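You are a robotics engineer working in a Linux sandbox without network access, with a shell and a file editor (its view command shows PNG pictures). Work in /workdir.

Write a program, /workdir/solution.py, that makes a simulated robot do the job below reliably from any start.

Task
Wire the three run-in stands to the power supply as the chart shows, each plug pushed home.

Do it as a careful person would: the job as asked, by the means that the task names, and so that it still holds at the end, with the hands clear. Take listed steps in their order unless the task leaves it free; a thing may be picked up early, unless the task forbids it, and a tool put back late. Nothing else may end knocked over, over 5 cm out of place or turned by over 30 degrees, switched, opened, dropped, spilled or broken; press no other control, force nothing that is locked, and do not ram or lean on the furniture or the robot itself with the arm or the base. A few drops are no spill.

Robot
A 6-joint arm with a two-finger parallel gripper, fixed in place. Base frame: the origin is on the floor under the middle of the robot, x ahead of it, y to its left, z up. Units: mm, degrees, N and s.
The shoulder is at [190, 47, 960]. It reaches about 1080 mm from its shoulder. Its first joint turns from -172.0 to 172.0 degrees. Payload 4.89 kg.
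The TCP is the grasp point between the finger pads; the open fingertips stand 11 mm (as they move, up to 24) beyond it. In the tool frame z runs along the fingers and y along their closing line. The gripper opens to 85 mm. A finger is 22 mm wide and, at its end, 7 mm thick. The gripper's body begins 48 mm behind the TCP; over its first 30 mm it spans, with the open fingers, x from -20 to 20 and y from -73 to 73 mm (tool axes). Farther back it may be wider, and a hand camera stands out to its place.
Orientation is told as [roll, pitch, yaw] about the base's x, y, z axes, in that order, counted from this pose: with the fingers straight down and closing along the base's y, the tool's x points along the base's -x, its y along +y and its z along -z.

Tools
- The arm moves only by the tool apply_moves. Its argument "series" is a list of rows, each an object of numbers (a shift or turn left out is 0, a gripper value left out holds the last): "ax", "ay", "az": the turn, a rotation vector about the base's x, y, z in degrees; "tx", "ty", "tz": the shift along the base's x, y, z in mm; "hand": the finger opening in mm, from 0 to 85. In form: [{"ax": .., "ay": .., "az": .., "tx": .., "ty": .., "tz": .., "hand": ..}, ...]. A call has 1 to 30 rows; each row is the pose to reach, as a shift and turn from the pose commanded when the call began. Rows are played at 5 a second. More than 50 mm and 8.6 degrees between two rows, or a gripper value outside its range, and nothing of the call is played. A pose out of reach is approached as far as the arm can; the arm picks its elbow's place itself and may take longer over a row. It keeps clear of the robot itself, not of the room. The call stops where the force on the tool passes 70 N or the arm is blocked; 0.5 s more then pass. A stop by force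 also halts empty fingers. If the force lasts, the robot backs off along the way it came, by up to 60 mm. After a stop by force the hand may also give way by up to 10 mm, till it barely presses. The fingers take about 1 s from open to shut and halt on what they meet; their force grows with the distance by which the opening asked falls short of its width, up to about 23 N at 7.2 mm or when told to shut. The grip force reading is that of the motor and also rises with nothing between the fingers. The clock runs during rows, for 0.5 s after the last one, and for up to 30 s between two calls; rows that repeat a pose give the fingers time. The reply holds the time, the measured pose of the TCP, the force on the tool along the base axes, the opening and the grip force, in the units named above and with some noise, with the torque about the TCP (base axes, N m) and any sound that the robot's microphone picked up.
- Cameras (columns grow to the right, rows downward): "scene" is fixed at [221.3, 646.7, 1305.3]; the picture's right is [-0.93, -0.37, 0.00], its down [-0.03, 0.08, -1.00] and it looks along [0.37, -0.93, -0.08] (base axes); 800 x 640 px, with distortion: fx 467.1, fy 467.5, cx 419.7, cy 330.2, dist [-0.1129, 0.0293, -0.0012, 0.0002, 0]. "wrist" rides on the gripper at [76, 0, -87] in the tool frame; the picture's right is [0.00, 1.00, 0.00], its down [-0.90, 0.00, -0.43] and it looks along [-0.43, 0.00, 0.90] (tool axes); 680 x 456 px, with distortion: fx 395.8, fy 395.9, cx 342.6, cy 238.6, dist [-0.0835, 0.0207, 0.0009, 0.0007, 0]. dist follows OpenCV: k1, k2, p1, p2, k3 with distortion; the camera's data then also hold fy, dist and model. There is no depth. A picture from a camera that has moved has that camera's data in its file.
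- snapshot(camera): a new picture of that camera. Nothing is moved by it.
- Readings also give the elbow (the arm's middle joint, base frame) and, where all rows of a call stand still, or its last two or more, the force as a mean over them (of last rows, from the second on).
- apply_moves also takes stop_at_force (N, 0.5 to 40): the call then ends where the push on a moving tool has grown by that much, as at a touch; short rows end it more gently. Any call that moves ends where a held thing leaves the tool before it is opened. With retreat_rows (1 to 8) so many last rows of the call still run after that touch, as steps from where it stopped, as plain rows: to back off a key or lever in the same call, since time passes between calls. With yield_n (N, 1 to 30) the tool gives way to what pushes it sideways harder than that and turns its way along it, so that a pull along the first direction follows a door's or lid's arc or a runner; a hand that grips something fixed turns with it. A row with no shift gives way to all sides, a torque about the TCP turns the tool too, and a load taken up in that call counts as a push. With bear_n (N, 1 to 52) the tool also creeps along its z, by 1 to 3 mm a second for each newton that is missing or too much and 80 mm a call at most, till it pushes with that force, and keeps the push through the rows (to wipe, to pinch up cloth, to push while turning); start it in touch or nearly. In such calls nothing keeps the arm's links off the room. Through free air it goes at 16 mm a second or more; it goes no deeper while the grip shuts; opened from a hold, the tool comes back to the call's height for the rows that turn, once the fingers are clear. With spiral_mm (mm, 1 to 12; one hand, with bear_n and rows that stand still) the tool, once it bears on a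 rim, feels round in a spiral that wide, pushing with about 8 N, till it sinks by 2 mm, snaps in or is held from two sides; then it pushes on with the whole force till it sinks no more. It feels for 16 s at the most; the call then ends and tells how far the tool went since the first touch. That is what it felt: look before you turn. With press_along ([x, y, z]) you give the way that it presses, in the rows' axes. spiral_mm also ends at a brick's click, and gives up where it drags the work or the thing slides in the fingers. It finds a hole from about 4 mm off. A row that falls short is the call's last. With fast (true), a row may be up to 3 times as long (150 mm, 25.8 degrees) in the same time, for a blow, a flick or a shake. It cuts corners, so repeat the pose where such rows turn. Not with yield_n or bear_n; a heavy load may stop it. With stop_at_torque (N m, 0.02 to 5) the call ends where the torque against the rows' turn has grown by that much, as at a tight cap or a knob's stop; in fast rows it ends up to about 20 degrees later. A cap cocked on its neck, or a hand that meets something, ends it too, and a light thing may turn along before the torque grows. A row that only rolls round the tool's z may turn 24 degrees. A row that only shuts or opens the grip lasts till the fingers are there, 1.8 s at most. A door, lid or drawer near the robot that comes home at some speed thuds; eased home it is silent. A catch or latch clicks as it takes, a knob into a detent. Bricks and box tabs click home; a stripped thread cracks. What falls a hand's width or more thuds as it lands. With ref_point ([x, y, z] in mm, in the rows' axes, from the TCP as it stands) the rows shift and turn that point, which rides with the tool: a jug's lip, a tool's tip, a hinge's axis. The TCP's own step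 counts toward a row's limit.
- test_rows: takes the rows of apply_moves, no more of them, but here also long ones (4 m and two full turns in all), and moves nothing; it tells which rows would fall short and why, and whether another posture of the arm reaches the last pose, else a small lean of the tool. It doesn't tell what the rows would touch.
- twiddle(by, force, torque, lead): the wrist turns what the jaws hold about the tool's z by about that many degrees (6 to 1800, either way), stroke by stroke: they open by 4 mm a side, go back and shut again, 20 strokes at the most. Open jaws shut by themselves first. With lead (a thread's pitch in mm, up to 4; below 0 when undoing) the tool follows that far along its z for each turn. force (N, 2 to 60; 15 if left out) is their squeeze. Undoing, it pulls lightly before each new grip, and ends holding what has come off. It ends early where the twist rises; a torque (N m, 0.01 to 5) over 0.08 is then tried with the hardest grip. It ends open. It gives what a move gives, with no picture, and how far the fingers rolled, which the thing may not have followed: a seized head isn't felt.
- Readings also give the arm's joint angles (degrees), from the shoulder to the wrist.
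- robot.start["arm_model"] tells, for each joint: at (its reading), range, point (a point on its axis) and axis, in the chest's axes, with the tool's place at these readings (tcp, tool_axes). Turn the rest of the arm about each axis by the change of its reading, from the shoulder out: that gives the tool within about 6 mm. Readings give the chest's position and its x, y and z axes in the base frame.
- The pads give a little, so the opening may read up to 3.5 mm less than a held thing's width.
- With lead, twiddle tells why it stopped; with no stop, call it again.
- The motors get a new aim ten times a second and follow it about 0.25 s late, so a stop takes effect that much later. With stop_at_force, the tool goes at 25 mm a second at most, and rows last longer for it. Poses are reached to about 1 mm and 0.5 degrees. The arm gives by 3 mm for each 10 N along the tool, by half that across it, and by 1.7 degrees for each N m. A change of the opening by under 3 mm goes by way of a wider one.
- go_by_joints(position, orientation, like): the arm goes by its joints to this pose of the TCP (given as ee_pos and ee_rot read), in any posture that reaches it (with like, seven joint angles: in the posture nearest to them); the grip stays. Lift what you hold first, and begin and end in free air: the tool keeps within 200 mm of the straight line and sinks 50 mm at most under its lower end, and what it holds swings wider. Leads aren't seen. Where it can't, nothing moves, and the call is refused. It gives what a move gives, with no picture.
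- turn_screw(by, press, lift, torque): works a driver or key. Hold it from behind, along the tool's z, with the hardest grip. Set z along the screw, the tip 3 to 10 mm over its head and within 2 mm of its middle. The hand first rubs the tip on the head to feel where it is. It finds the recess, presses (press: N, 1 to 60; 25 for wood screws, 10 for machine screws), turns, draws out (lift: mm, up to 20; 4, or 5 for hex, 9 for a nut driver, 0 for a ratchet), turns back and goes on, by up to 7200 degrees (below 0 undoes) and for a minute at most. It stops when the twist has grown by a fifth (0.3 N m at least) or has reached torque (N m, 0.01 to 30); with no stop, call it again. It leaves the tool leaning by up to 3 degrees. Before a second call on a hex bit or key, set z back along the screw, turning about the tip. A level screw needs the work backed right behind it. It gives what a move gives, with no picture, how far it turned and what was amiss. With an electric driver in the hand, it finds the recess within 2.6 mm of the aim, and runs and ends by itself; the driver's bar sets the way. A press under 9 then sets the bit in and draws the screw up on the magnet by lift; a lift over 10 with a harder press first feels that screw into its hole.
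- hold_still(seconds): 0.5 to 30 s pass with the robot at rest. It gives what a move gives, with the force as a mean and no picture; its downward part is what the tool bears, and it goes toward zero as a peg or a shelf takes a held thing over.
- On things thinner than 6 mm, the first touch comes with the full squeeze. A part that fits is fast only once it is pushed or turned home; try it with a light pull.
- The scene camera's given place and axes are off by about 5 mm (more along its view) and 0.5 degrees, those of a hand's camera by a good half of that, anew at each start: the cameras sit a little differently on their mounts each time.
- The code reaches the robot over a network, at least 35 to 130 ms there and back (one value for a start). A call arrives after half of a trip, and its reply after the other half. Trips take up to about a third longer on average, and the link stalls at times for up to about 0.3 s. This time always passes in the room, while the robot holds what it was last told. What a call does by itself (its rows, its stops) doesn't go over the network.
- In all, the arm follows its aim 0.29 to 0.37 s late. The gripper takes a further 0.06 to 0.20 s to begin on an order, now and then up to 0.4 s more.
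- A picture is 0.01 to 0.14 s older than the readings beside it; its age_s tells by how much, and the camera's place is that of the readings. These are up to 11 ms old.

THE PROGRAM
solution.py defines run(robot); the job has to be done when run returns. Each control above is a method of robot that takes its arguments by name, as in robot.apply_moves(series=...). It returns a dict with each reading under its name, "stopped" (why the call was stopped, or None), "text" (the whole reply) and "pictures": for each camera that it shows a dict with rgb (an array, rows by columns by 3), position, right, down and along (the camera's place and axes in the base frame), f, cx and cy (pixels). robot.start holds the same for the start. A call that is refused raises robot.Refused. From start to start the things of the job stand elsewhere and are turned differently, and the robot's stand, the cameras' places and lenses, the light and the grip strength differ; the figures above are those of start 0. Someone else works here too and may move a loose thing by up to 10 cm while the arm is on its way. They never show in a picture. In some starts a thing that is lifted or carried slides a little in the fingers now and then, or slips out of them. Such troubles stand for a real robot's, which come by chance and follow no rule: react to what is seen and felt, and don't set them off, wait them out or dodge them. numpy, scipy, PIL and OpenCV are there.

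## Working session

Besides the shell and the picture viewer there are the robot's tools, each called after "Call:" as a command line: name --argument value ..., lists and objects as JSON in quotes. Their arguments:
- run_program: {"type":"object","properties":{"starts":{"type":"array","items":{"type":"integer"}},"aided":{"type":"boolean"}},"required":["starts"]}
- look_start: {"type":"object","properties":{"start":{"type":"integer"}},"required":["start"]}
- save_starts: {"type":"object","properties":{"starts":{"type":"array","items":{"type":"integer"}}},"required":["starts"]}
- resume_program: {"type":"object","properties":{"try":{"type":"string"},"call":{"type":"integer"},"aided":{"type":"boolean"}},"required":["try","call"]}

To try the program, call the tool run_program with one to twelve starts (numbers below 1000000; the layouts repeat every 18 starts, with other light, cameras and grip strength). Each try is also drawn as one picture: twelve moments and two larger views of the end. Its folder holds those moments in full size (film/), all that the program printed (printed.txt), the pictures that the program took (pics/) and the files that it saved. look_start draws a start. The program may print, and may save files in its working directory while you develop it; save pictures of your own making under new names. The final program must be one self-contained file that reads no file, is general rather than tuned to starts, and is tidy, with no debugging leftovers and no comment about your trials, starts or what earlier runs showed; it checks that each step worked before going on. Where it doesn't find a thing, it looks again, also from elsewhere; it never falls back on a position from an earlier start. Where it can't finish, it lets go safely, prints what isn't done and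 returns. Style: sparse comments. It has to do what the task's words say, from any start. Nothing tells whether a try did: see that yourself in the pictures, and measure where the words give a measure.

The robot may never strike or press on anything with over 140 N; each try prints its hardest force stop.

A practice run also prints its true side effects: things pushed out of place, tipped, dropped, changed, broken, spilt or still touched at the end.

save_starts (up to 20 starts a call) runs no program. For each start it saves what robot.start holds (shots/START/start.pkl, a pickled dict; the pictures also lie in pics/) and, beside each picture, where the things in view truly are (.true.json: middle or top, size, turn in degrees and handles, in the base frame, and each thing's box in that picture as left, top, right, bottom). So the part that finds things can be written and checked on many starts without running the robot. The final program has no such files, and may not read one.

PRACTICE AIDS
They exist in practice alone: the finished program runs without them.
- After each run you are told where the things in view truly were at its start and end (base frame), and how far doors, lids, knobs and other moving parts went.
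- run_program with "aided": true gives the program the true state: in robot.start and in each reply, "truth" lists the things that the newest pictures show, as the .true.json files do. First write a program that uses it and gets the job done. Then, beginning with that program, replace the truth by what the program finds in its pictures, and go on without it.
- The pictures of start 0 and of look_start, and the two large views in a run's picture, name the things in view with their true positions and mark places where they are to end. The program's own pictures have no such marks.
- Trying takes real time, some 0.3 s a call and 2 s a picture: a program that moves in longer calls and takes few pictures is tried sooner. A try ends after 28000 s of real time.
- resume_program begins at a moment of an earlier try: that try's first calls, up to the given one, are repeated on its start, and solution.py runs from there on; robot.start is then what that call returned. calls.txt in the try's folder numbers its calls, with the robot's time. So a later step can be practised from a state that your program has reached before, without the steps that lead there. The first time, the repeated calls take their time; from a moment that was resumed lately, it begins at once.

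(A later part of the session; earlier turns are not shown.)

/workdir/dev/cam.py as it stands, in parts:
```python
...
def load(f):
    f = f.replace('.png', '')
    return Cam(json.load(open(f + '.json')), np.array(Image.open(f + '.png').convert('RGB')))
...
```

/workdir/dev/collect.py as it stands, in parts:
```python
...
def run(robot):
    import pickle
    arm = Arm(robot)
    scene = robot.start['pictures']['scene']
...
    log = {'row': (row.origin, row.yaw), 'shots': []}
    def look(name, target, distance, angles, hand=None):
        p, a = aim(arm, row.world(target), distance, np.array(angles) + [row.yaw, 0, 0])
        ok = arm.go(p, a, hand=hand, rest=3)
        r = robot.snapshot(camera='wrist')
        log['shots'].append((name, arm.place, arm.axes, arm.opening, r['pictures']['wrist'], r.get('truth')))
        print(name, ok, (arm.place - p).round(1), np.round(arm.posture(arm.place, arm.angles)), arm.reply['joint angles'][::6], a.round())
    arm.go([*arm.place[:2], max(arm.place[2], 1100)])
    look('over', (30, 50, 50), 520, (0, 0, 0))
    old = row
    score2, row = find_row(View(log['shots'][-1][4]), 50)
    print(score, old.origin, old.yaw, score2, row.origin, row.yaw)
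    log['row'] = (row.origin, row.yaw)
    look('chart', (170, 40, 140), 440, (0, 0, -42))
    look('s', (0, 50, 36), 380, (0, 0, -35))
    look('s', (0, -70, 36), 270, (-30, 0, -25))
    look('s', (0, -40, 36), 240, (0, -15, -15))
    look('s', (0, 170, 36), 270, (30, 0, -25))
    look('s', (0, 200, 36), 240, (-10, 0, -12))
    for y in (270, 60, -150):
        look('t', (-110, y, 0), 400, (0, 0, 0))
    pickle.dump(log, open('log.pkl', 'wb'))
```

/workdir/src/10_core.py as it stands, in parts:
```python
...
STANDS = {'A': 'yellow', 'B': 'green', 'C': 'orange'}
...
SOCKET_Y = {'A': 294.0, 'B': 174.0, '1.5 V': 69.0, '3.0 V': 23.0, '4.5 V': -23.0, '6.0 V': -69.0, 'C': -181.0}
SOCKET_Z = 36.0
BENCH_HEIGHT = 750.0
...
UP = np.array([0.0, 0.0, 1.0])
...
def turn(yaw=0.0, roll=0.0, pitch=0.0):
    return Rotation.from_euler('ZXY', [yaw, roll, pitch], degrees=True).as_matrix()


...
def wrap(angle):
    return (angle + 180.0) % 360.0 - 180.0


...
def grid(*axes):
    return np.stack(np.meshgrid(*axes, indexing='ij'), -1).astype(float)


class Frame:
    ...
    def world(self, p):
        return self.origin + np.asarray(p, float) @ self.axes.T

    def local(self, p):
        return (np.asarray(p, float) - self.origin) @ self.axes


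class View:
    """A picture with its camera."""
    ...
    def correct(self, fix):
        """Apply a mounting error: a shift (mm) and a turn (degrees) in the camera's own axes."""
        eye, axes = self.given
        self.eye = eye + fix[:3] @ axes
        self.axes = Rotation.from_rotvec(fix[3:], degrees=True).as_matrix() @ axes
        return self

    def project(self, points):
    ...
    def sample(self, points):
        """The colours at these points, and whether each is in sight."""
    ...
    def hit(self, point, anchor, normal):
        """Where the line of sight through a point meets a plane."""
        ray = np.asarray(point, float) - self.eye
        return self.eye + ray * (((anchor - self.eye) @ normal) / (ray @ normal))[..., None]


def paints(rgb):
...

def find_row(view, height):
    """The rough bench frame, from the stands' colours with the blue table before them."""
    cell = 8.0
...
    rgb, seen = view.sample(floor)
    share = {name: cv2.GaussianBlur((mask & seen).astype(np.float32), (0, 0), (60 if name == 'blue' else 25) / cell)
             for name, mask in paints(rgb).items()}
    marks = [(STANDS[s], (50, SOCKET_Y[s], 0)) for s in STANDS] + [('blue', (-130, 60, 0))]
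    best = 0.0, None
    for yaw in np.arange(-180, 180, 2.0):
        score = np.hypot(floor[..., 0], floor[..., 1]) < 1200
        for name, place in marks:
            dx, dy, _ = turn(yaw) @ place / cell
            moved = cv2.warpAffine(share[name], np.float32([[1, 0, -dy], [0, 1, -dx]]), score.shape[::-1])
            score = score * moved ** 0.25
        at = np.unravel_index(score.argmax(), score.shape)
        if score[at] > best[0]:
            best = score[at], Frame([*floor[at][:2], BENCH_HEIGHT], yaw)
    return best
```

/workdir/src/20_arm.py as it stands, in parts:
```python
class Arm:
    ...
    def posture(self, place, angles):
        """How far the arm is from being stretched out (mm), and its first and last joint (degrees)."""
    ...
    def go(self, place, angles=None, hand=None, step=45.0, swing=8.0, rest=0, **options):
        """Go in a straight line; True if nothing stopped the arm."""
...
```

View /workdir/pics/m.png

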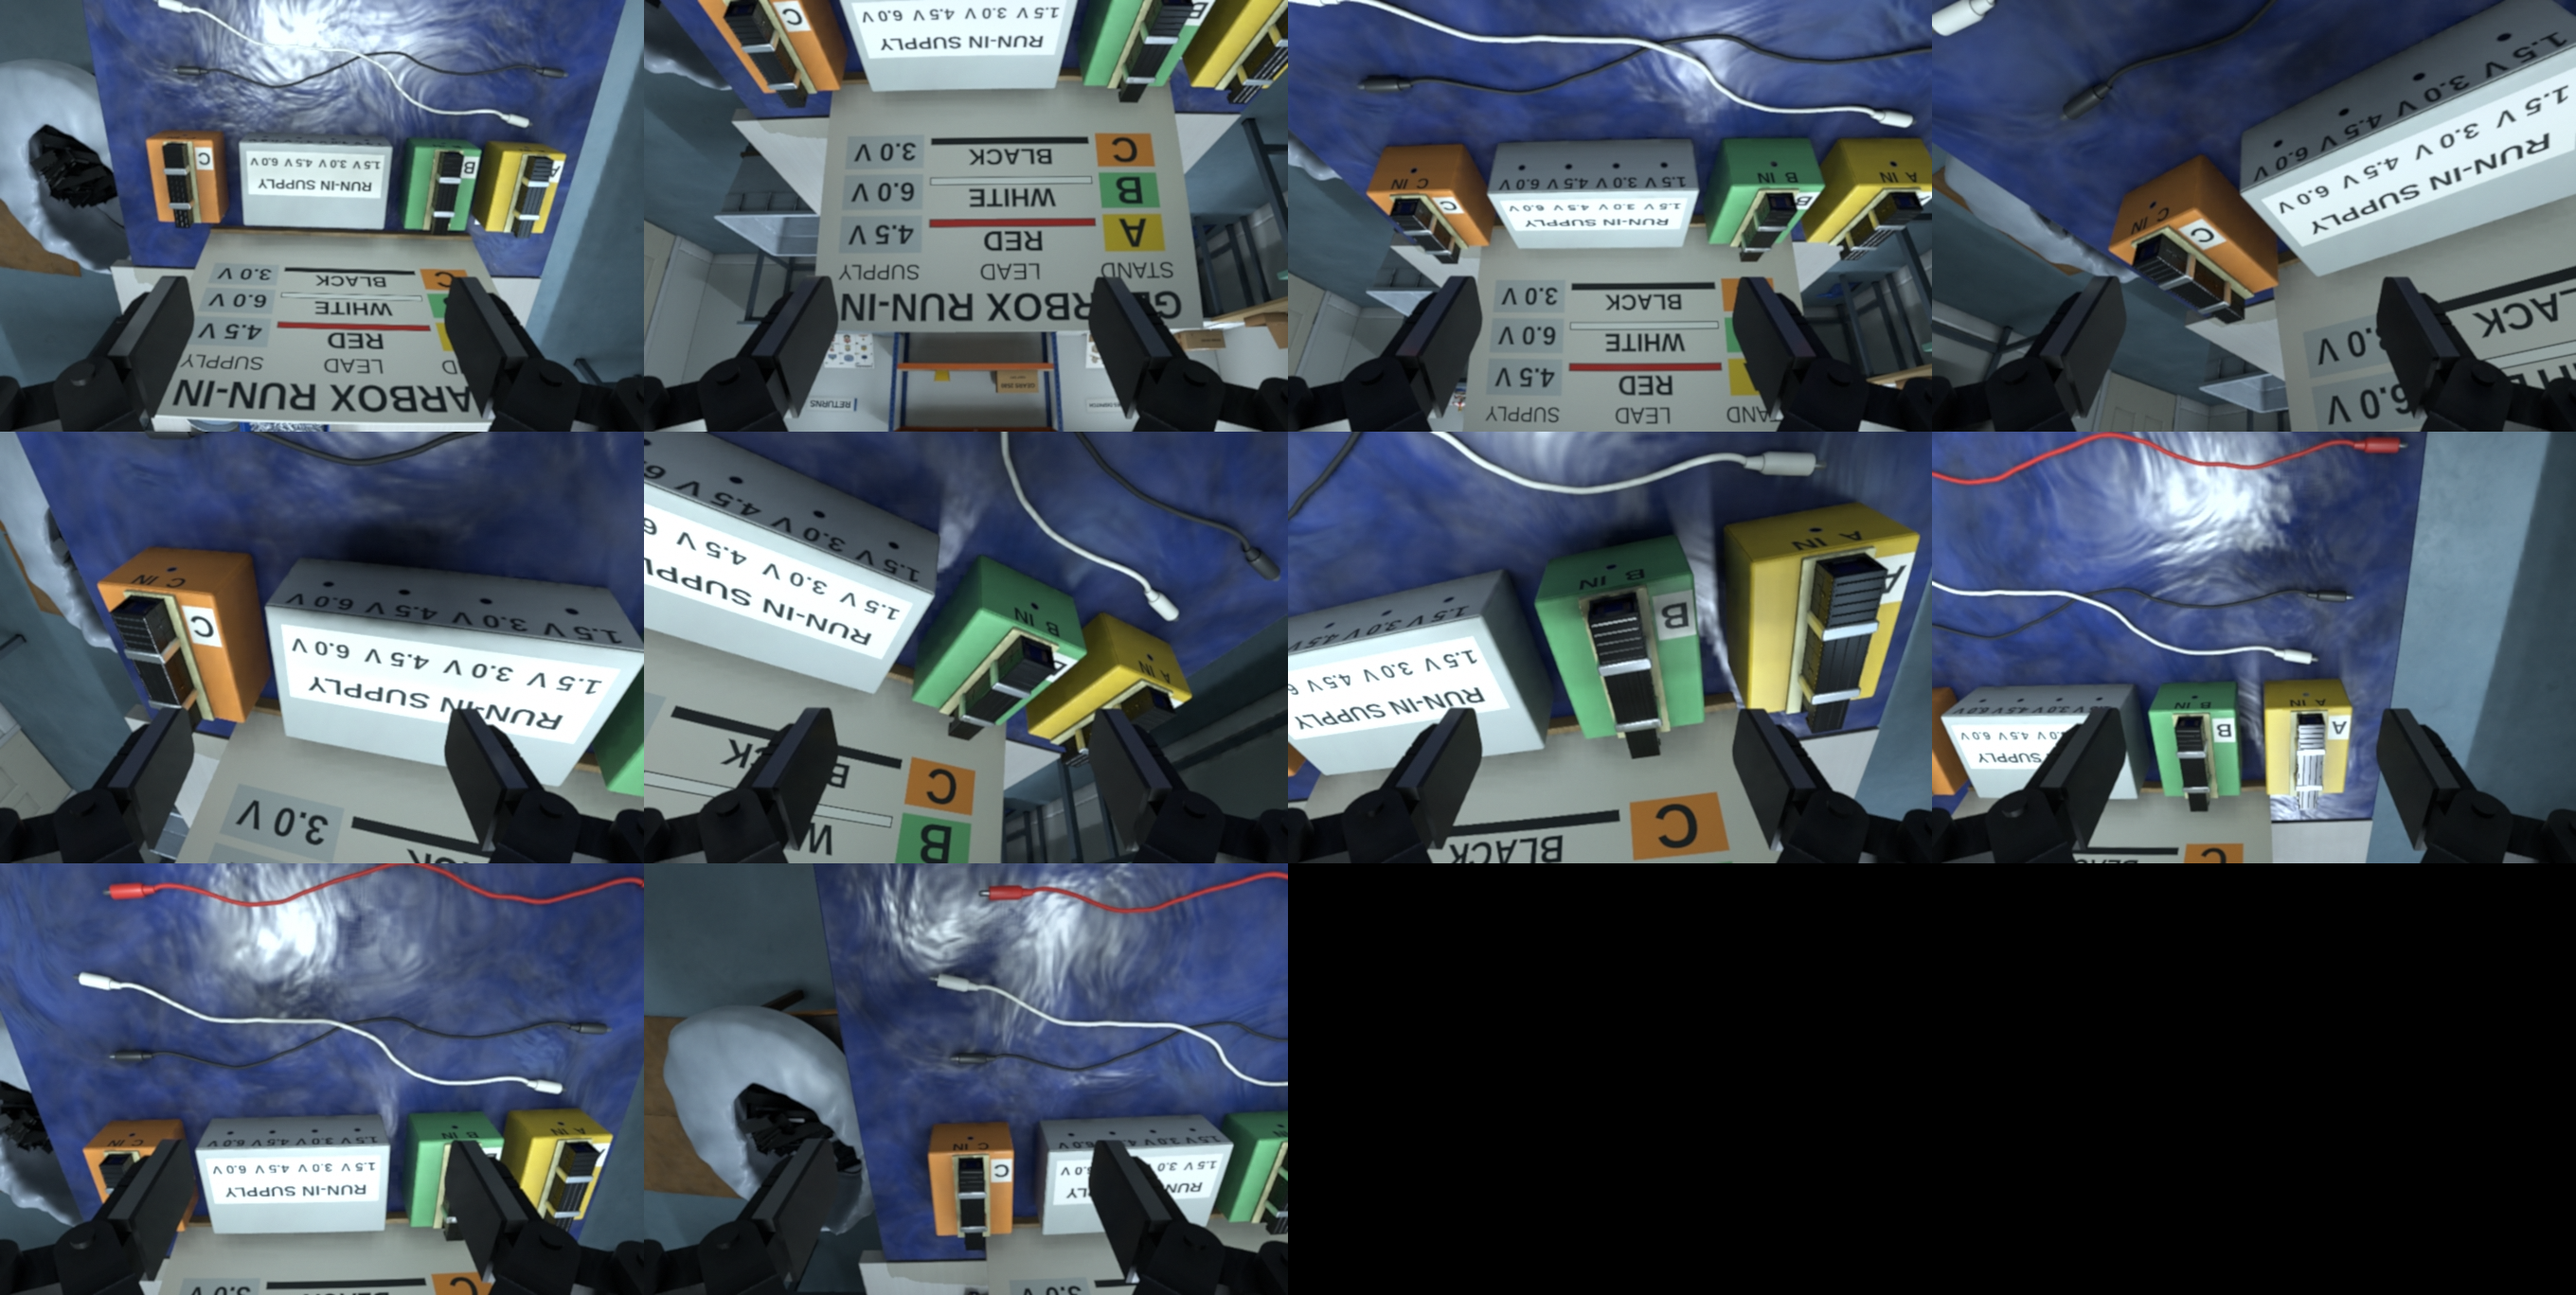

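```bash
cd /workdir; python3 - <<'EOF'
s=open('src/10_core.py').read()
a=s.index('def find_row')
s=s[:a]+'''def find_row(view, height):
    """The rough bench frame, from the stands' colours with the blue table before them."""
    cell = 8.0
    floor = grid(np.arange(-700, 1300, cell), np.arange(-1300, 1300, cell), [BENCH_HEIGHT + height])[:, :, 0]
    rgb, seen = view.sample(floor)
    share = {name: cv2.GaussianBlur((mask & seen).astype(np.float32), (0, 0), 40 / cell)
             for name, mask in paints(rgb).items()}
    share['blue'] = np.clip(3 * share['blue'], 0.05, 1)
    marks = [(STANDS[s], (50, SOCKET_Y[s], 0)) for s in STANDS] + [('blue', (-110, 0, 0))]
    near = np.hypot(floor[..., 0], floor[..., 1]) < 1200
    best = 0.0, None
    for yaw in np.arange(-180, 180, 2.0):
        score = near
        for name, place in marks:
            dx, dy, _ = turn(yaw) @ place / cell
            score = score * cv2.warpAffine(share[name], np.float32([[1, 0, -dy], [0, 1, -dx]]), near.shape[::-1])
        at = np.unravel_index(score.argmax(), score.shape)
        if score[at] > best[0]:
            best = score[at], Frame([*floor[at][:2], BENCH_HEIGHT], yaw)
    return best[1] if best[0] > 1e-4 else None


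def find_holes(view, bench):
    """Round dark spots on the plane of the faces, as points on that plane."""
    cell = 0.5
    face = bench.world(grid([0], np.arange(-320, 430, cell), np.arange(-20, 100, cell))[0])
    rgb, seen = view.sample(face)
    light = np.log(rgb.mean(-1) + 8)
    radius = np.linalg.norm(grid(np.arange(-14, 15), np.arange(-14, 15)), axis=-1) * cell
    core = cv2.dilate(light, np.uint8(radius < 1.3))
    ring = cv2.erode(cv2.GaussianBlur(light, (0, 0), 1), np.uint8(abs(radius - 6.4) < 0.4))
    depth = (ring - core) * ndimage.binary_erosion(seen, iterations=15)
    holes = []
    for i, j in np.argwhere((depth > 0.22) & (depth == ndimage.maximum_filter(depth, 21))):
        for _ in range(2):
            patch = np.s_[i - 14:i + 15, j - 14:j + 15]
            if light[patch].shape != radius.shape:
                break
            rim = np.median(light[patch][radius > 6])
            weight = np.clip((rim - light[patch]) / (rim - light[i, j] + 1e-6) - 0.3, 0, 0.4) * (radius < 6) + 1e-9
            di, dj = ndimage.center_of_mass(weight)
            i, j = i + round(di - 14), j + round(dj - 14)
        else:
            holes.append(np.tensordot(weight, face[patch], 2) / weight.sum())
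    return np.array(holes).reshape(-1, 3)


def fit_bench(sockets):
    """The bench frame that lays the row's pattern on these sockets."""
    names = sorted(sockets, key=SOCKET_Y.get)
    ys = np.array([SOCKET_Y[n] for n in names])
    left, origin = np.polyfit(ys, np.array([sockets[n] for n in names]), 1)
    return Frame(origin - SOCKET_Z * UP, math.degrees(math.atan2(-left[0], left[1])))


def name_holes(view, bench, slack):
    """Match the spots in a picture to the row of sockets, which is at most slack off."""
    spots = view.hit(find_holes(view, bench), bench.world([0, 0, SOCKET_Z]), UP)
    pairs = [(name, spot) for name, y in SOCKET_Y.items() for spot in spots
             if np.linalg.norm(bench.local(spot)[:2] - [0, y]) < slack]
    best, best_score = {}, 0.0
    for (a, p), (b, q) in itertools.combinations(pairs, 2):
        if a == b or abs(np.linalg.norm(p - q) - abs(SOCKET_Y[a] - SOCKET_Y[b])) > 12:
            continue
        guess = fit_bench({a: p, b: q})
        if abs(wrap(guess.yaw - bench.yaw)) > 15:
            continue
        found, score = {}, 0.0
        for name, y in SOCKET_Y.items():
            miss = np.linalg.norm(spots - guess.world([0, y, SOCKET_Z]), axis=1)
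            if miss.min() < 8:
                found[name] = spots[miss.argmin()]
                score += 1 - miss.min() / 20
        if score > best_score:
            best, best_score = found, score
    return best


def calibrate(sightings):
    """The sockets and the camera's mounting error, from (view, socket, pixel) triples."""
    names = sorted({name for _, name, _ in sightings})
    first = {name: point for _, name, point in sightings}
    pixels = [view.project(point) for view, _, point in sightings]

    def misfit(x):
        for view in {view for view, _, _ in sightings}:
            view.correct(x[:6])
        places = dict(zip(names, x[6:].reshape(-1, 3)))
        seen = [(view.project(places[name]) - pixel) / 0.3 for (view, name, _), pixel in zip(sightings, pixels)]
        return np.r_[x[:3] / 3.0, x[3:6] / 0.4, np.ravel(seen)]

    start = np.r_[np.zeros(6), np.ravel([first[name] for name in names])]
    fit = optimize.least_squares(misfit, start, loss='soft_l1')
    error = 0.3 * np.median(np.abs(misfit(fit.x)[6:]))
    return dict(zip(names, fit.x[6:].reshape(-1, 3))), fit.x[:6], error
'''
open('src/10_core.py','w').write(s)
EOF
cat > dev/t5.py <<'EOF'
import sys,pickle,time,glob
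exec(open('/workdir/src/10_core.py').read())
np.set_printoptions(suppress=True,linewidth=200,precision=2)
for d in sys.argv[1:]:
    log=pickle.load(open(d+'/log.pkl','rb'))
    row=find_row(View(log['shots'][0][4]),50); r0=row
    S=[];n=[]
    t=time.time()
    for name,p,ax,op,pic,tr in log['shots']:
        if name!='s': continue
        v=View(pic)
        f=name_holes(v,row,25 if S else 80); n.append((len(f),len(find_holes(v,row))))
        if not S: row=fit_bench(f)
        S+=[(v,k,q) for k,q in f.items()]
    so,fix,err=calibrate(S); b=fit_bench(so)
    print(d,n,'rough',b.local(r0.origin),round(r0.yaw-b.yaw,1),'bench',b.origin,round(b.yaw,2),'fix',fix,round(err,2),round(time.time()-t,1))
    print('   ',np.array([b.local(so[k])-[0,SOCKET_Y[k],36] for k in SOCKET_Y]).T.round(1).tolist())
EOF
python3 dev/t5.py runs/004_*
```

```text
runs/004_start0 [(7, 11), (5, 6), (5, 6), (5, 7), (5, 8)] rough [  0.41 -11.62   2.49] 2.0 bench [ 699.59 -544.38  747.51] 0.03 fix [-1.12 -3.1   1.75  0.13  0.17  0.15] 0.05 0.7
    [[-0.0, 0.0, -0.0, 0.0, 0.1, -0.1, -0.0], [0.5, 0.4, -0.5, -0.5, -0.4, -0.4, 0.9], [0.2, 0.0, 0.1, 0.0, -0.2, 0.1, -0.1]]
runs/004_start16 [(7, 11), (5, 8), (5, 6), (5, 6), (6, 6)] rough [-12.79  -9.47   2.37] -2.0 bench [ 648.79 -594.54  747.63] -0.01 fix [ 1.03  0.72  1.18  0.04 -0.09 -0.11] 0.07 0.7
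    [[0.1, 0.0, -0.1, -0.1, -0.0, 0.0, 0.1], [0.6, 0.5, -0.3, -0.3, -0.3, -0.4, 0.5], [0.1, 0.1, 0.2, 0.1, -0.1, -0.1, -0.1]]
runs/004_start4 [(6, 6), (5, 7), (5, 6), (4, 6), (4, 5)] rough [ 22.82 -44.3    1.77] 8.1 bench [ 549.26 -543.66  748.23] -0.1 fix [-0.91  0.54  7.1   0.45 -0.2  -0.01] 0.08 0.7
    [[-0.3, -0.1, 0.2, 0.1, 0.3, 0.3, -0.6], [0.2, 0.1, -0.9, -0.8, -0.9, -0.9, 2.5], [-0.3, -0.4, -0.5, -0.3, -0.4, -0.4, 1.4]]
runs/004_start6 [(7, 11), (5, 6), (5, 6), (5, 6), (5, 6)] rough [ 29.55 -33.72   2.04] 4.0 bench [594.27 550.46 747.96] 89.98 fix [ 1.31  3.36 -2.11  0.01 -0.25  0.19] 0.06 0.7
    [[0.0, -0.0, -0.0, 0.0, 0.1, -0.1, -0.0], [0.7, 0.7, -0.4, -0.4, -0.4, -0.4, 0.6], [0.1, 0.2, 0.1, 0.0, -0.2, 0.0, -0.1]]
```

```bash
cd /workdir; cat > dev/t6.py <<'EOF'
import sys,pickle,time,glob
exec(open('/workdir/src/10_core.py').read())
from PIL import Image
out=[]
for d in sys.argv[1:]:
    log=pickle.load(open(d+'/log.pkl','rb'))
    rgb=log['shots'][0][4]['rgb']; m=paints(rgb)
    o=rgb//3
    for k,c in (('yellow',(255,255,0)),('green',(0,255,0)),('orange',(255,100,0)),('blue',(0,0,255))): o[m[k]]=c
    out.append(np.vstack([rgb,o])[::2,::2])
Image.fromarray(np.hstack(out)).save('pics/a.png')
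EOF
python3 dev/t6.py runs/004_*
```

```text
(no output)
```

View /workdir/pics/a.png

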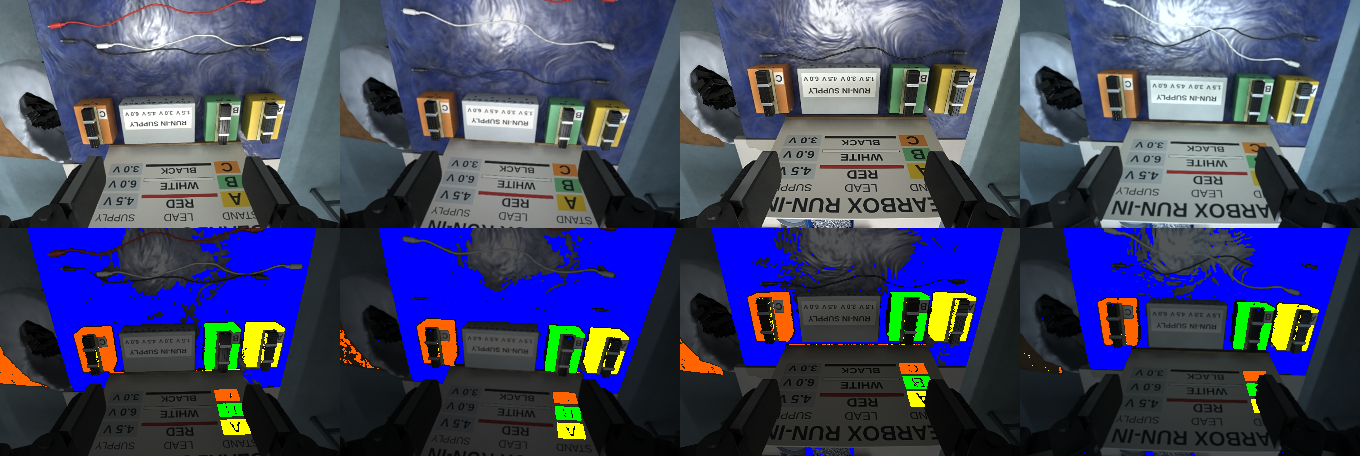

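```bash
cd /workdir; python3 - <<'EOF'
s=open('src/10_core.py').read()
s=s.replace("    share['blue'] = np.clip(3 * share['blue'], 0.05, 1)\n","    share['blue'] = np.float32(ndimage.maximum_filter(share['blue'], 25) > 0.2) + 0.05\n")
open('src/10_core.py','w').write(s)
s=open('dev/collect.py').read()
a=s.index("    arm.go([*arm.place")
s=s[:a].replace("        print(name, ok, (arm.place - p).round(1), np.round(arm.posture(arm.place, arm.angles)), arm.reply['joint angles'][::6], a.round())\n","        if not ok: print(name, 'stopped')\n        return View(r['pictures']['wrist'])\n")+'''    arm.go([*arm.place[:2], max(arm.place[2], 1100)])
    row = find_row(look('over', (30, 50, 50), 520, (0, 0, 0)), 50)
    v = look('s', (0, 55, 36), 420, (0, 0, -35))
    f = name_holes(v, row, 80)
    r0, row = row, fit_bench(f)
    S = [(v, k, q) for k, q in f.items()]
    look('chart', (170, 40, 140), 420, (0, 0, -44))
    for t, d, a in (((0, -40, 40), 250, (0, 0, -42)), ((0, -70, 36), 270, (-30, 0, -25)), ((0, -60, 36), 240, (0, -15, -12)), ((0, 170, 36), 270, (30, 0, -25)), ((0, 200, 36), 240, (-10, 0, -12))):
        v = look('s', t, d, a)
        S += [(v, k, q) for k, q in name_holes(v, row, 25).items()]
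    so, fix, err = calibrate(S)
    row = fit_bench(so)
    print(len(S), row.local(r0.origin).round(), round(r0.yaw - row.yaw), row.origin.round(1), round(row.yaw, 2), fix.round(1), round(err, 2))
    log['row'] = (row.origin, row.yaw); log['fix'] = fix; log['sockets'] = so
    for y in (260, 50, -160):
        look('t', (-140, y, 0), 470, (0, 0, 5))
    plugs = {(t['name'], tuple(t['centre'])): t for s in log['shots'][-3:] for t in s[5] if 'plug' in t['name']}
    for (n, c), t in sorted(plugs.items(), key=lambda kv: row.local(kv[0][1])[1]):
        q = row.local(c)
        yaw = wrap(t['yaw'] + 90 - row.yaw)
        if (yaw > 0) != (q[1] > 50): yaw = wrap(yaw + 180)
        look(('c', n, c, yaw), q, 260, (yaw, 0, 5))
        look(('d', n, c, yaw), q, 225, (yaw, 0, -15), hand=85)
    pickle.dump(log, open('log.pkl', 'wb'))
'''
open('dev/collect.py','w').write(s)
EOF
cat src/10_core.py src/20_arm.py dev/collect.py > solution.py; df -h /workdir | tail -1
```

```text
/dev/vda        252G  1.6G   80G   2% /
```

Call:
run_program --starts '[0,1,4,6,7,9,11,13,14,16]' --aided true

```text
start 0: the program crashed; ended at 0 s after 0 calls; force stops 0; side effects: none; picture: runs/005_start0/film.png
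truly, at the start (base frame, mm): red lead middle [485.0, -545.0, 751.0]; red plug middle [464.0, -296.0, 754.0], turned 4.0 degrees; red plug middle [499.0, -794.0, 754.0], turned -176.0 degrees; white lead middle [557.0, -430.0, 751.0]; white plug middle [550.0, -181.0, 754.0], turned 1.0 degrees; white plug middle [556.0, -681.0, 754.0], turned -179.0 degrees; black lead middle [574.0, -523.0, 752.0]; black plug middle [576.0, -270.0, 754.0], turned -4.0 degrees; black plug middle [539.0, -768.0, 754.0], turned 176.0 degrees
truly, at the end (base frame, mm): red lead middle [485.0, -545.0, 751.0]; red plug middle [464.0, -296.0, 754.0], turned 4.0 degrees; red plug middle [499.0, -794.0, 754.0], turned -176.0 degrees; white lead middle [557.0, -430.0, 751.0]; white plug middle [550.0, -181.0, 754.0], turned 1.0 degrees; white plug middle [556.0, -681.0, 754.0], turned -179.0 degrees; black lead middle [574.0, -523.0, 752.0]; black plug middle [576.0, -270.0, 754.0], turned -4.0 degrees; black plug middle [539.0, -768.0, 754.0], turned 176.0 degrees
Traceback (most recent call last):
  File "solution.py", line 314, in run
    score, row = find_row(View(scene, grey_balance(scene['rgb'])), 30)
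    ^^^^^^^^^^
TypeError: cannot unpack non-iterable Frame object

start 1: the program crashed; ended at 0 s after 0 calls; force stops 0; side effects: none; picture: runs/005_start1/film.png
truly, at the start (base frame, mm): red lead middle [402.0, -454.0, 751.0]; red plug middle [419.0, -205.0, 754.0], turned -4.0 degrees; red plug middle [378.0, -703.0, 754.0], turned 175.0 degrees; white lead middle [521.0, -460.0, 752.0]; white plug middle [514.0, -216.0, 754.0], turned -1.0 degrees; white plug middle [513.0, -709.0, 754.0], turned -176.0 degrees; black lead middle [533.0, -334.0, 751.0]; black plug middle [493.0, -88.0, 754.0], turned 8.0 degrees; black plug middle [564.0, -581.0, 754.0], turned -172.0 degrees
truly, at the end (base frame, mm): red lead middle [402.0, -454.0, 751.0]; red plug middle [419.0, -205.0, 754.0], turned -4.0 degrees; red plug middle [378.0, -703.0, 754.0], turned 175.0 degrees; white lead middle [521.0, -460.0, 752.0]; white plug middle [514.0, -216.0, 754.0], turned -1.0 degrees; white plug middle [513.0, -709.0, 754.0], turned -176.0 degrees; black lead middle [533.0, -334.0, 751.0]; black plug middle [493.0, -88.0, 754.0], turned 8.0 degrees; black plug middle [564.0, -581.0, 754.0], turned -172.0 degrees
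Traceback (most recent call last):
  File "solution.py", line 314, in run
    score, row = find_row(View(scene, grey_balance(scene['rgb'])), 30)
    ^^^^^^^^^^
TypeError: cannot unpack non-iterable Frame object

start 4: the program crashed; ended at 0 s after 0 calls; force stops 0; side effects: none; picture: runs/005_start4/film.png
truly, at the start (base frame, mm): red lead middle [341.0, -456.0, 751.0]; red plug middle [350.0, -206.0, 754.0], turned -3.0 degrees; red plug middle [324.0, -705.0, 754.0], turned 177.0 degrees; white lead middle [381.0, -504.0, 751.0]; white plug middle [382.0, -255.0, 754.0], turned -1.0 degrees; white plug middle [373.0, -754.0, 754.0], turned 179.0 degrees; black lead middle [527.0, -483.0, 751.0]; black plug middle [519.0, -234.0, 754.0], turned 1.0 degrees; black plug middle [528.0, -733.0, 754.0], turned -179.0 degrees; run-in chart middle [738.0, -500.0, 902.0], turned -90.0 degrees
truly, at the end (base frame, mm): red lead middle [341.0, -456.0, 751.0]; red plug middle [350.0, -206.0, 754.0], turned -3.0 degrees; red plug middle [324.0, -705.0, 754.0], turned 177.0 degrees; white lead middle [381.0, -504.0, 751.0]; white plug middle [382.0, -255.0, 754.0], turned -1.0 degrees; white plug middle [373.0, -754.0, 754.0], turned 179.0 degrees; black lead middle [527.0, -483.0, 751.0]; black plug middle [519.0, -234.0, 754.0], turned 1.0 degrees; black plug middle [528.0, -733.0, 754.0], turned -179.0 degrees; run-in chart middle [738.0, -500.0, 902.0], turned -90.0 degrees
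Traceback (most recent call last):
  File "solution.py", line 314, in run
    score, row = find_row(View(scene, grey_balance(scene['rgb'])), 30)
    ^^^^^^^^^^
TypeError: cannot unpack non-iterable Frame object

start 6: the program crashed; ended at 0 s after 0 calls; force stops 0; side effects: none; picture: runs/005_start6/film.png
truly, at the start (base frame, mm): red lead middle [484.0, 313.0, 751.0]; red plug middle [235.0, 310.0, 754.0], turned 90.0 degrees; red plug middle [734.0, 308.0, 754.0], turned -91.0 degrees; white lead middle [547.0, 459.0, 752.0]; white plug middle [307.0, 518.0, 754.0], turned -101.0 degrees; white plug middle [786.0, 387.0, 754.0], turned 76.0 degrees; black lead middle [523.0, 460.0, 751.0]; black plug middle [273.0, 450.0, 754.0], turned 86.0 degrees; black plug middle [770.0, 468.0, 754.0], turned -92.0 degrees
truly, at the end (base frame, mm): red lead middle [484.0, 313.0, 751.0]; red plug middle [235.0, 310.0, 754.0], turned 90.0 degrees; red plug middle [734.0, 308.0, 754.0], turned -91.0 degrees; white lead middle [547.0, 459.0, 752.0]; white plug middle [307.0, 518.0, 754.0], turned -101.0 degrees; white plug middle [786.0, 387.0, 754.0], turned 76.0 degrees; black lead middle [523.0, 460.0, 751.0]; black plug middle [273.0, 450.0, 754.0], turned 86.0 degrees; black plug middle [770.0, 468.0, 754.0], turned -92.0 degrees
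Traceback (most recent call last):
  File "solution.py", line 314, in run
    score, row = find_row(View(scene, grey_balance(scene['rgb'])), 30)
    ^^^^^^^^^^
TypeError: cannot unpack non-iterable Frame object

start 7: the program crashed; ended at 0 s after 0 calls; force stops 0; side effects: none; picture: runs/005_start7/film.png
truly, at the start (base frame, mm): red lead middle [536.0, -279.0, 754.0]; red plug middle [485.0, -35.0, 754.0], turned 12.0 degrees; red plug middle [591.0, -523.0, 754.0], turned -168.0 degrees; white lead middle [471.0, -418.0, 751.0]; white plug middle [527.0, -175.0, 754.0], turned -14.0 degrees; white plug middle [407.0, -660.0, 754.0], turned 166.0 degrees; black lead middle [548.0, -397.0, 751.0]; black plug middle [576.0, -149.0, 754.0], turned -7.0 degrees; black plug middle [512.0, -644.0, 754.0], turned 172.0 degrees
truly, at the end (base frame, mm): red lead middle [536.0, -279.0, 754.0]; red plug middle [485.0, -35.0, 754.0], turned 12.0 degrees; red plug middle [591.0, -523.0, 754.0], turned -168.0 degrees; white lead middle [471.0, -418.0, 751.0]; white plug middle [527.0, -175.0, 754.0], turned -14.0 degrees; white plug middle [407.0, -660.0, 754.0], turned 166.0 degrees; black lead middle [548.0, -397.0, 751.0]; black plug middle [576.0, -149.0, 754.0], turned -7.0 degrees; black plug middle [512.0, -644.0, 754.0], turned 172.0 degrees
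Traceback (most recent call last):
  File "solution.py", line 314, in run
    score, row = find_row(View(scene, grey_balance(scene['rgb'])), 30)
    ^^^^^^^^^^
TypeError: cannot unpack non-iterable Frame object

start 9: the program crashed; ended at 0 s after 0 calls; force stops 0; side effects: none; picture: runs/005_start9/film.png
truly, at the start (base frame, mm): red lead middle [464.0, -444.0, 751.0]; red plug middle [451.0, -196.0, 754.0], turned 7.0 degrees; red plug middle [469.0, -693.0, 754.0], turned -178.0 degrees; white lead middle [497.0, -519.0, 752.0]; white plug middle [426.0, -284.0, 754.0], turned 24.0 degrees; black lead middle [607.0, -398.0, 751.0]; black plug middle [620.0, -149.0, 754.0], turned -4.0 degrees; black plug middle [586.0, -648.0, 754.0], turned 176.0 degrees
truly, at the end (base frame, mm): red lead middle [464.0, -444.0, 751.0]; red plug middle [451.0, -196.0, 754.0], turned 7.0 degrees; red plug middle [469.0, -693.0, 754.0], turned -178.0 degrees; white lead middle [497.0, -519.0, 752.0]; white plug middle [426.0, -284.0, 754.0], turned 24.0 degrees; black lead middle [607.0, -398.0, 751.0]; black plug middle [620.0, -149.0, 754.0], turned -4.0 degrees; black plug middle [586.0, -648.0, 754.0], turned 176.0 degrees
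Traceback (most recent call last):
  File "solution.py", line 314, in run
    score, row = find_row(View(scene, grey_balance(scene['rgb'])), 30)
    ^^^^^^^^^^
TypeError: cannot unpack non-iterable Frame object

start 11: the program crashed; ended at 0 s after 0 calls; force stops 0; side effects: none; picture: runs/005_start11/film.png
truly, at the start (base frame, mm): red lead middle [497.0, -419.0, 751.0]; red plug middle [462.0, -171.0, 754.0], turned 7.0 degrees; white lead middle [608.0, -323.0, 751.0]; white plug middle [565.0, -77.0, 754.0], turned 10.0 degrees; white plug middle [644.0, -570.0, 754.0], turned -171.0 degrees; black lead middle [618.0, -374.0, 752.0]; black plug middle [646.0, -126.0, 754.0], turned 173.0 degrees; black plug middle [583.0, -621.0, 754.0], turned -8.0 degrees
truly, at the end (base frame, mm): red lead middle [497.0, -419.0, 751.0]; red plug middle [462.0, -171.0, 754.0], turned 7.0 degrees; white lead middle [608.0, -323.0, 751.0]; white plug middle [565.0, -77.0, 754.0], turned 10.0 degrees; white plug middle [644.0, -570.0, 754.0], turned -171.0 degrees; black lead middle [618.0, -374.0, 752.0]; black plug middle [646.0, -126.0, 754.0], turned 173.0 degrees; black plug middle [583.0, -621.0, 754.0], turned -8.0 degrees
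Traceback (most recent call last):
  File "solution.py", line 314, in run
    score, row = find_row(View(scene, grey_balance(scene['rgb'])), 30)
    ^^^^^^^^^^
TypeError: cannot unpack non-iterable Frame object

start 13: the program crashed; ended at 0 s after 0 calls; force stops 0; side effects: none; picture: runs/005_start13/film.png
truly, at the start (base frame, mm): red lead middle [466.0, -483.0, 751.0]; red plug middle [494.0, -235.0, 754.0], turned -7.0 degrees; red plug middle [430.0, -731.0, 754.0], turned 172.0 degrees; white lead middle [609.0, -558.0, 752.0]; white plug middle [568.0, -317.0, 754.0], turned 7.0 degrees; black lead middle [615.0, -468.0, 752.0]; black plug middle [601.0, -222.0, 754.0], turned -173.0 degrees; black plug middle [617.0, -716.0, 754.0], turned -2.0 degrees
truly, at the end (base frame, mm): red lead middle [466.0, -483.0, 751.0]; red plug middle [494.0, -235.0, 754.0], turned -7.0 degrees; red plug middle [430.0, -731.0, 754.0], turned 172.0 degrees; white lead middle [609.0, -558.0, 752.0]; white plug middle [568.0, -317.0, 754.0], turned 7.0 degrees; black lead middle [615.0, -468.0, 752.0]; black plug middle [601.0, -222.0, 754.0], turned -173.0 degrees; black plug middle [617.0, -716.0, 754.0], turned -2.0 degrees
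Traceback (most recent call last):
  File "solution.py", line 314, in run
    score, row = find_row(View(scene, grey_balance(scene['rgb'])), 30)
    ^^^^^^^^^^
TypeError: cannot unpack non-iterable Frame object

start 14: the program crashed; ended at 0 s after 0 calls; force stops 0; side effects: none; picture: runs/005_start14/film.png
truly, at the start (base frame, mm): red lead middle [397.0, -403.0, 751.0]; red plug middle [404.0, -154.0, 754.0], turned -2.0 degrees; red plug middle [384.0, -653.0, 754.0], turned 177.0 degrees; white lead middle [622.0, -343.0, 751.0]; white plug middle [623.0, -93.0, 754.0], turned -1.0 degrees; white plug middle [613.0, -593.0, 754.0], turned 179.0 degrees; black lead middle [518.0, -398.0, 751.0]; black plug middle [461.0, -155.0, 754.0], turned 13.0 degrees; run-in chart middle [838.0, -350.0, 902.0], turned -90.0 degrees
truly, at the end (base frame, mm): red lead middle [397.0, -403.0, 751.0]; red plug middle [404.0, -154.0, 754.0], turned -2.0 degrees; red plug middle [384.0, -653.0, 754.0], turned 177.0 degrees; white lead middle [622.0, -343.0, 751.0]; white plug middle [623.0, -93.0, 754.0], turned -1.0 degrees; white plug middle [613.0, -593.0, 754.0], turned 179.0 degrees; black lead middle [518.0, -398.0, 751.0]; black plug middle [461.0, -155.0, 754.0], turned 13.0 degrees; run-in chart middle [838.0, -350.0, 902.0], turned -90.0 degrees
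Traceback (most recent call last):
  File "solution.py", line 314, in run
    score, row = find_row(View(scene, grey_balance(scene['rgb'])), 30)
    ^^^^^^^^^^
TypeError: cannot unpack non-iterable Frame object

start 16: the program crashed; ended at 0 s after 0 calls; force stops 0; side effects: none; picture: runs/005_start16/film.png
truly, at the start (base frame, mm): red lead middle [397.0, -605.0, 751.0]; red plug middle [400.0, -355.0, 754.0], turned -1.0 degrees; red plug middle [386.0, -855.0, 754.0], turned 178.0 degrees; white lead middle [478.0, -580.0, 751.0]; white plug middle [505.0, -332.0, 754.0], turned -7.0 degrees; white plug middle [443.0, -827.0, 754.0], turned 173.0 degrees; black lead middle [597.0, -576.0, 751.0]; black plug middle [597.0, -327.0, 754.0], turned -1.0 degrees; black plug middle [590.0, -826.0, 754.0], turned 179.0 degrees
truly, at the end (base frame, mm): red lead middle [397.0, -605.0, 751.0]; red plug middle [400.0, -355.0, 754.0], turned -1.0 degrees; red plug middle [386.0, -855.0, 754.0], turned 178.0 degrees; white lead middle [478.0, -580.0, 751.0]; white plug middle [505.0, -332.0, 754.0], turned -7.0 degrees; white plug middle [443.0, -827.0, 754.0], turned 173.0 degrees; black lead middle [597.0, -576.0, 751.0]; black plug middle [597.0, -327.0, 754.0], turned -1.0 degrees; black plug middle [590.0, -826.0, 754.0], turned 179.0 degrees
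Traceback (most recent call last):
  File "solution.py", line 314, in run
    score, row = find_row(View(scene, grey_balance(scene['rgb'])), 30)
    ^^^^^^^^^^
TypeError: cannot unpack non-iterable Frame object
```

```bash
cd /workdir; du -sh runs
```

```text
142M	runs
```

```bash
cd /workdir; rm -rf runs/005_*; sed -i 's/score, row = find_row/row = find_row/' dev/collect.py; cat src/10_core.py src/20_arm.py dev/collect.py > solution.py
```

```text
(no output)
```

Call:
run_program --starts '[4]' --aided true

```text
start 4: the program ran to its end; ended at 63 s after 48 calls; force stops 0; side effects: none; picture: runs/006_start4/film.png
truly, at the start (base frame, mm): red lead middle [341.0, -456.0, 751.0]; red plug middle [350.0, -206.0, 754.0], turned -3.0 degrees; red plug middle [324.0, -705.0, 754.0], turned 177.0 degrees; white lead middle [381.0, -504.0, 751.0]; white plug middle [382.0, -255.0, 754.0], turned -1.0 degrees; white plug middle [373.0, -754.0, 754.0], turned 179.0 degrees; black lead middle [527.0, -483.0, 751.0]; black plug middle [519.0, -234.0, 754.0], turned 1.0 degrees; black plug middle [528.0, -733.0, 754.0], turned -179.0 degrees; run-in chart middle [738.0, -500.0, 902.0], turned -90.0 degrees
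truly, at the end (base frame, mm): red lead middle [341.0, -456.0, 751.0]; red plug middle [350.0, -206.0, 754.0], turned -3.0 degrees; white lead middle [381.0, -504.0, 751.0]; white plug middle [382.0, -255.0, 754.0], turned -1.0 degrees; black lead middle [527.0, -483.0, 751.0]; black plug middle [519.0, -234.0, 754.0], turned 1.0 degrees
33 [ -1. -12.   3.] 0 [ 549.4 -544.3  747.4] -0.09 [-0.7  0.5  7.5  0.4 -0.1 -0. ] 0.05
```

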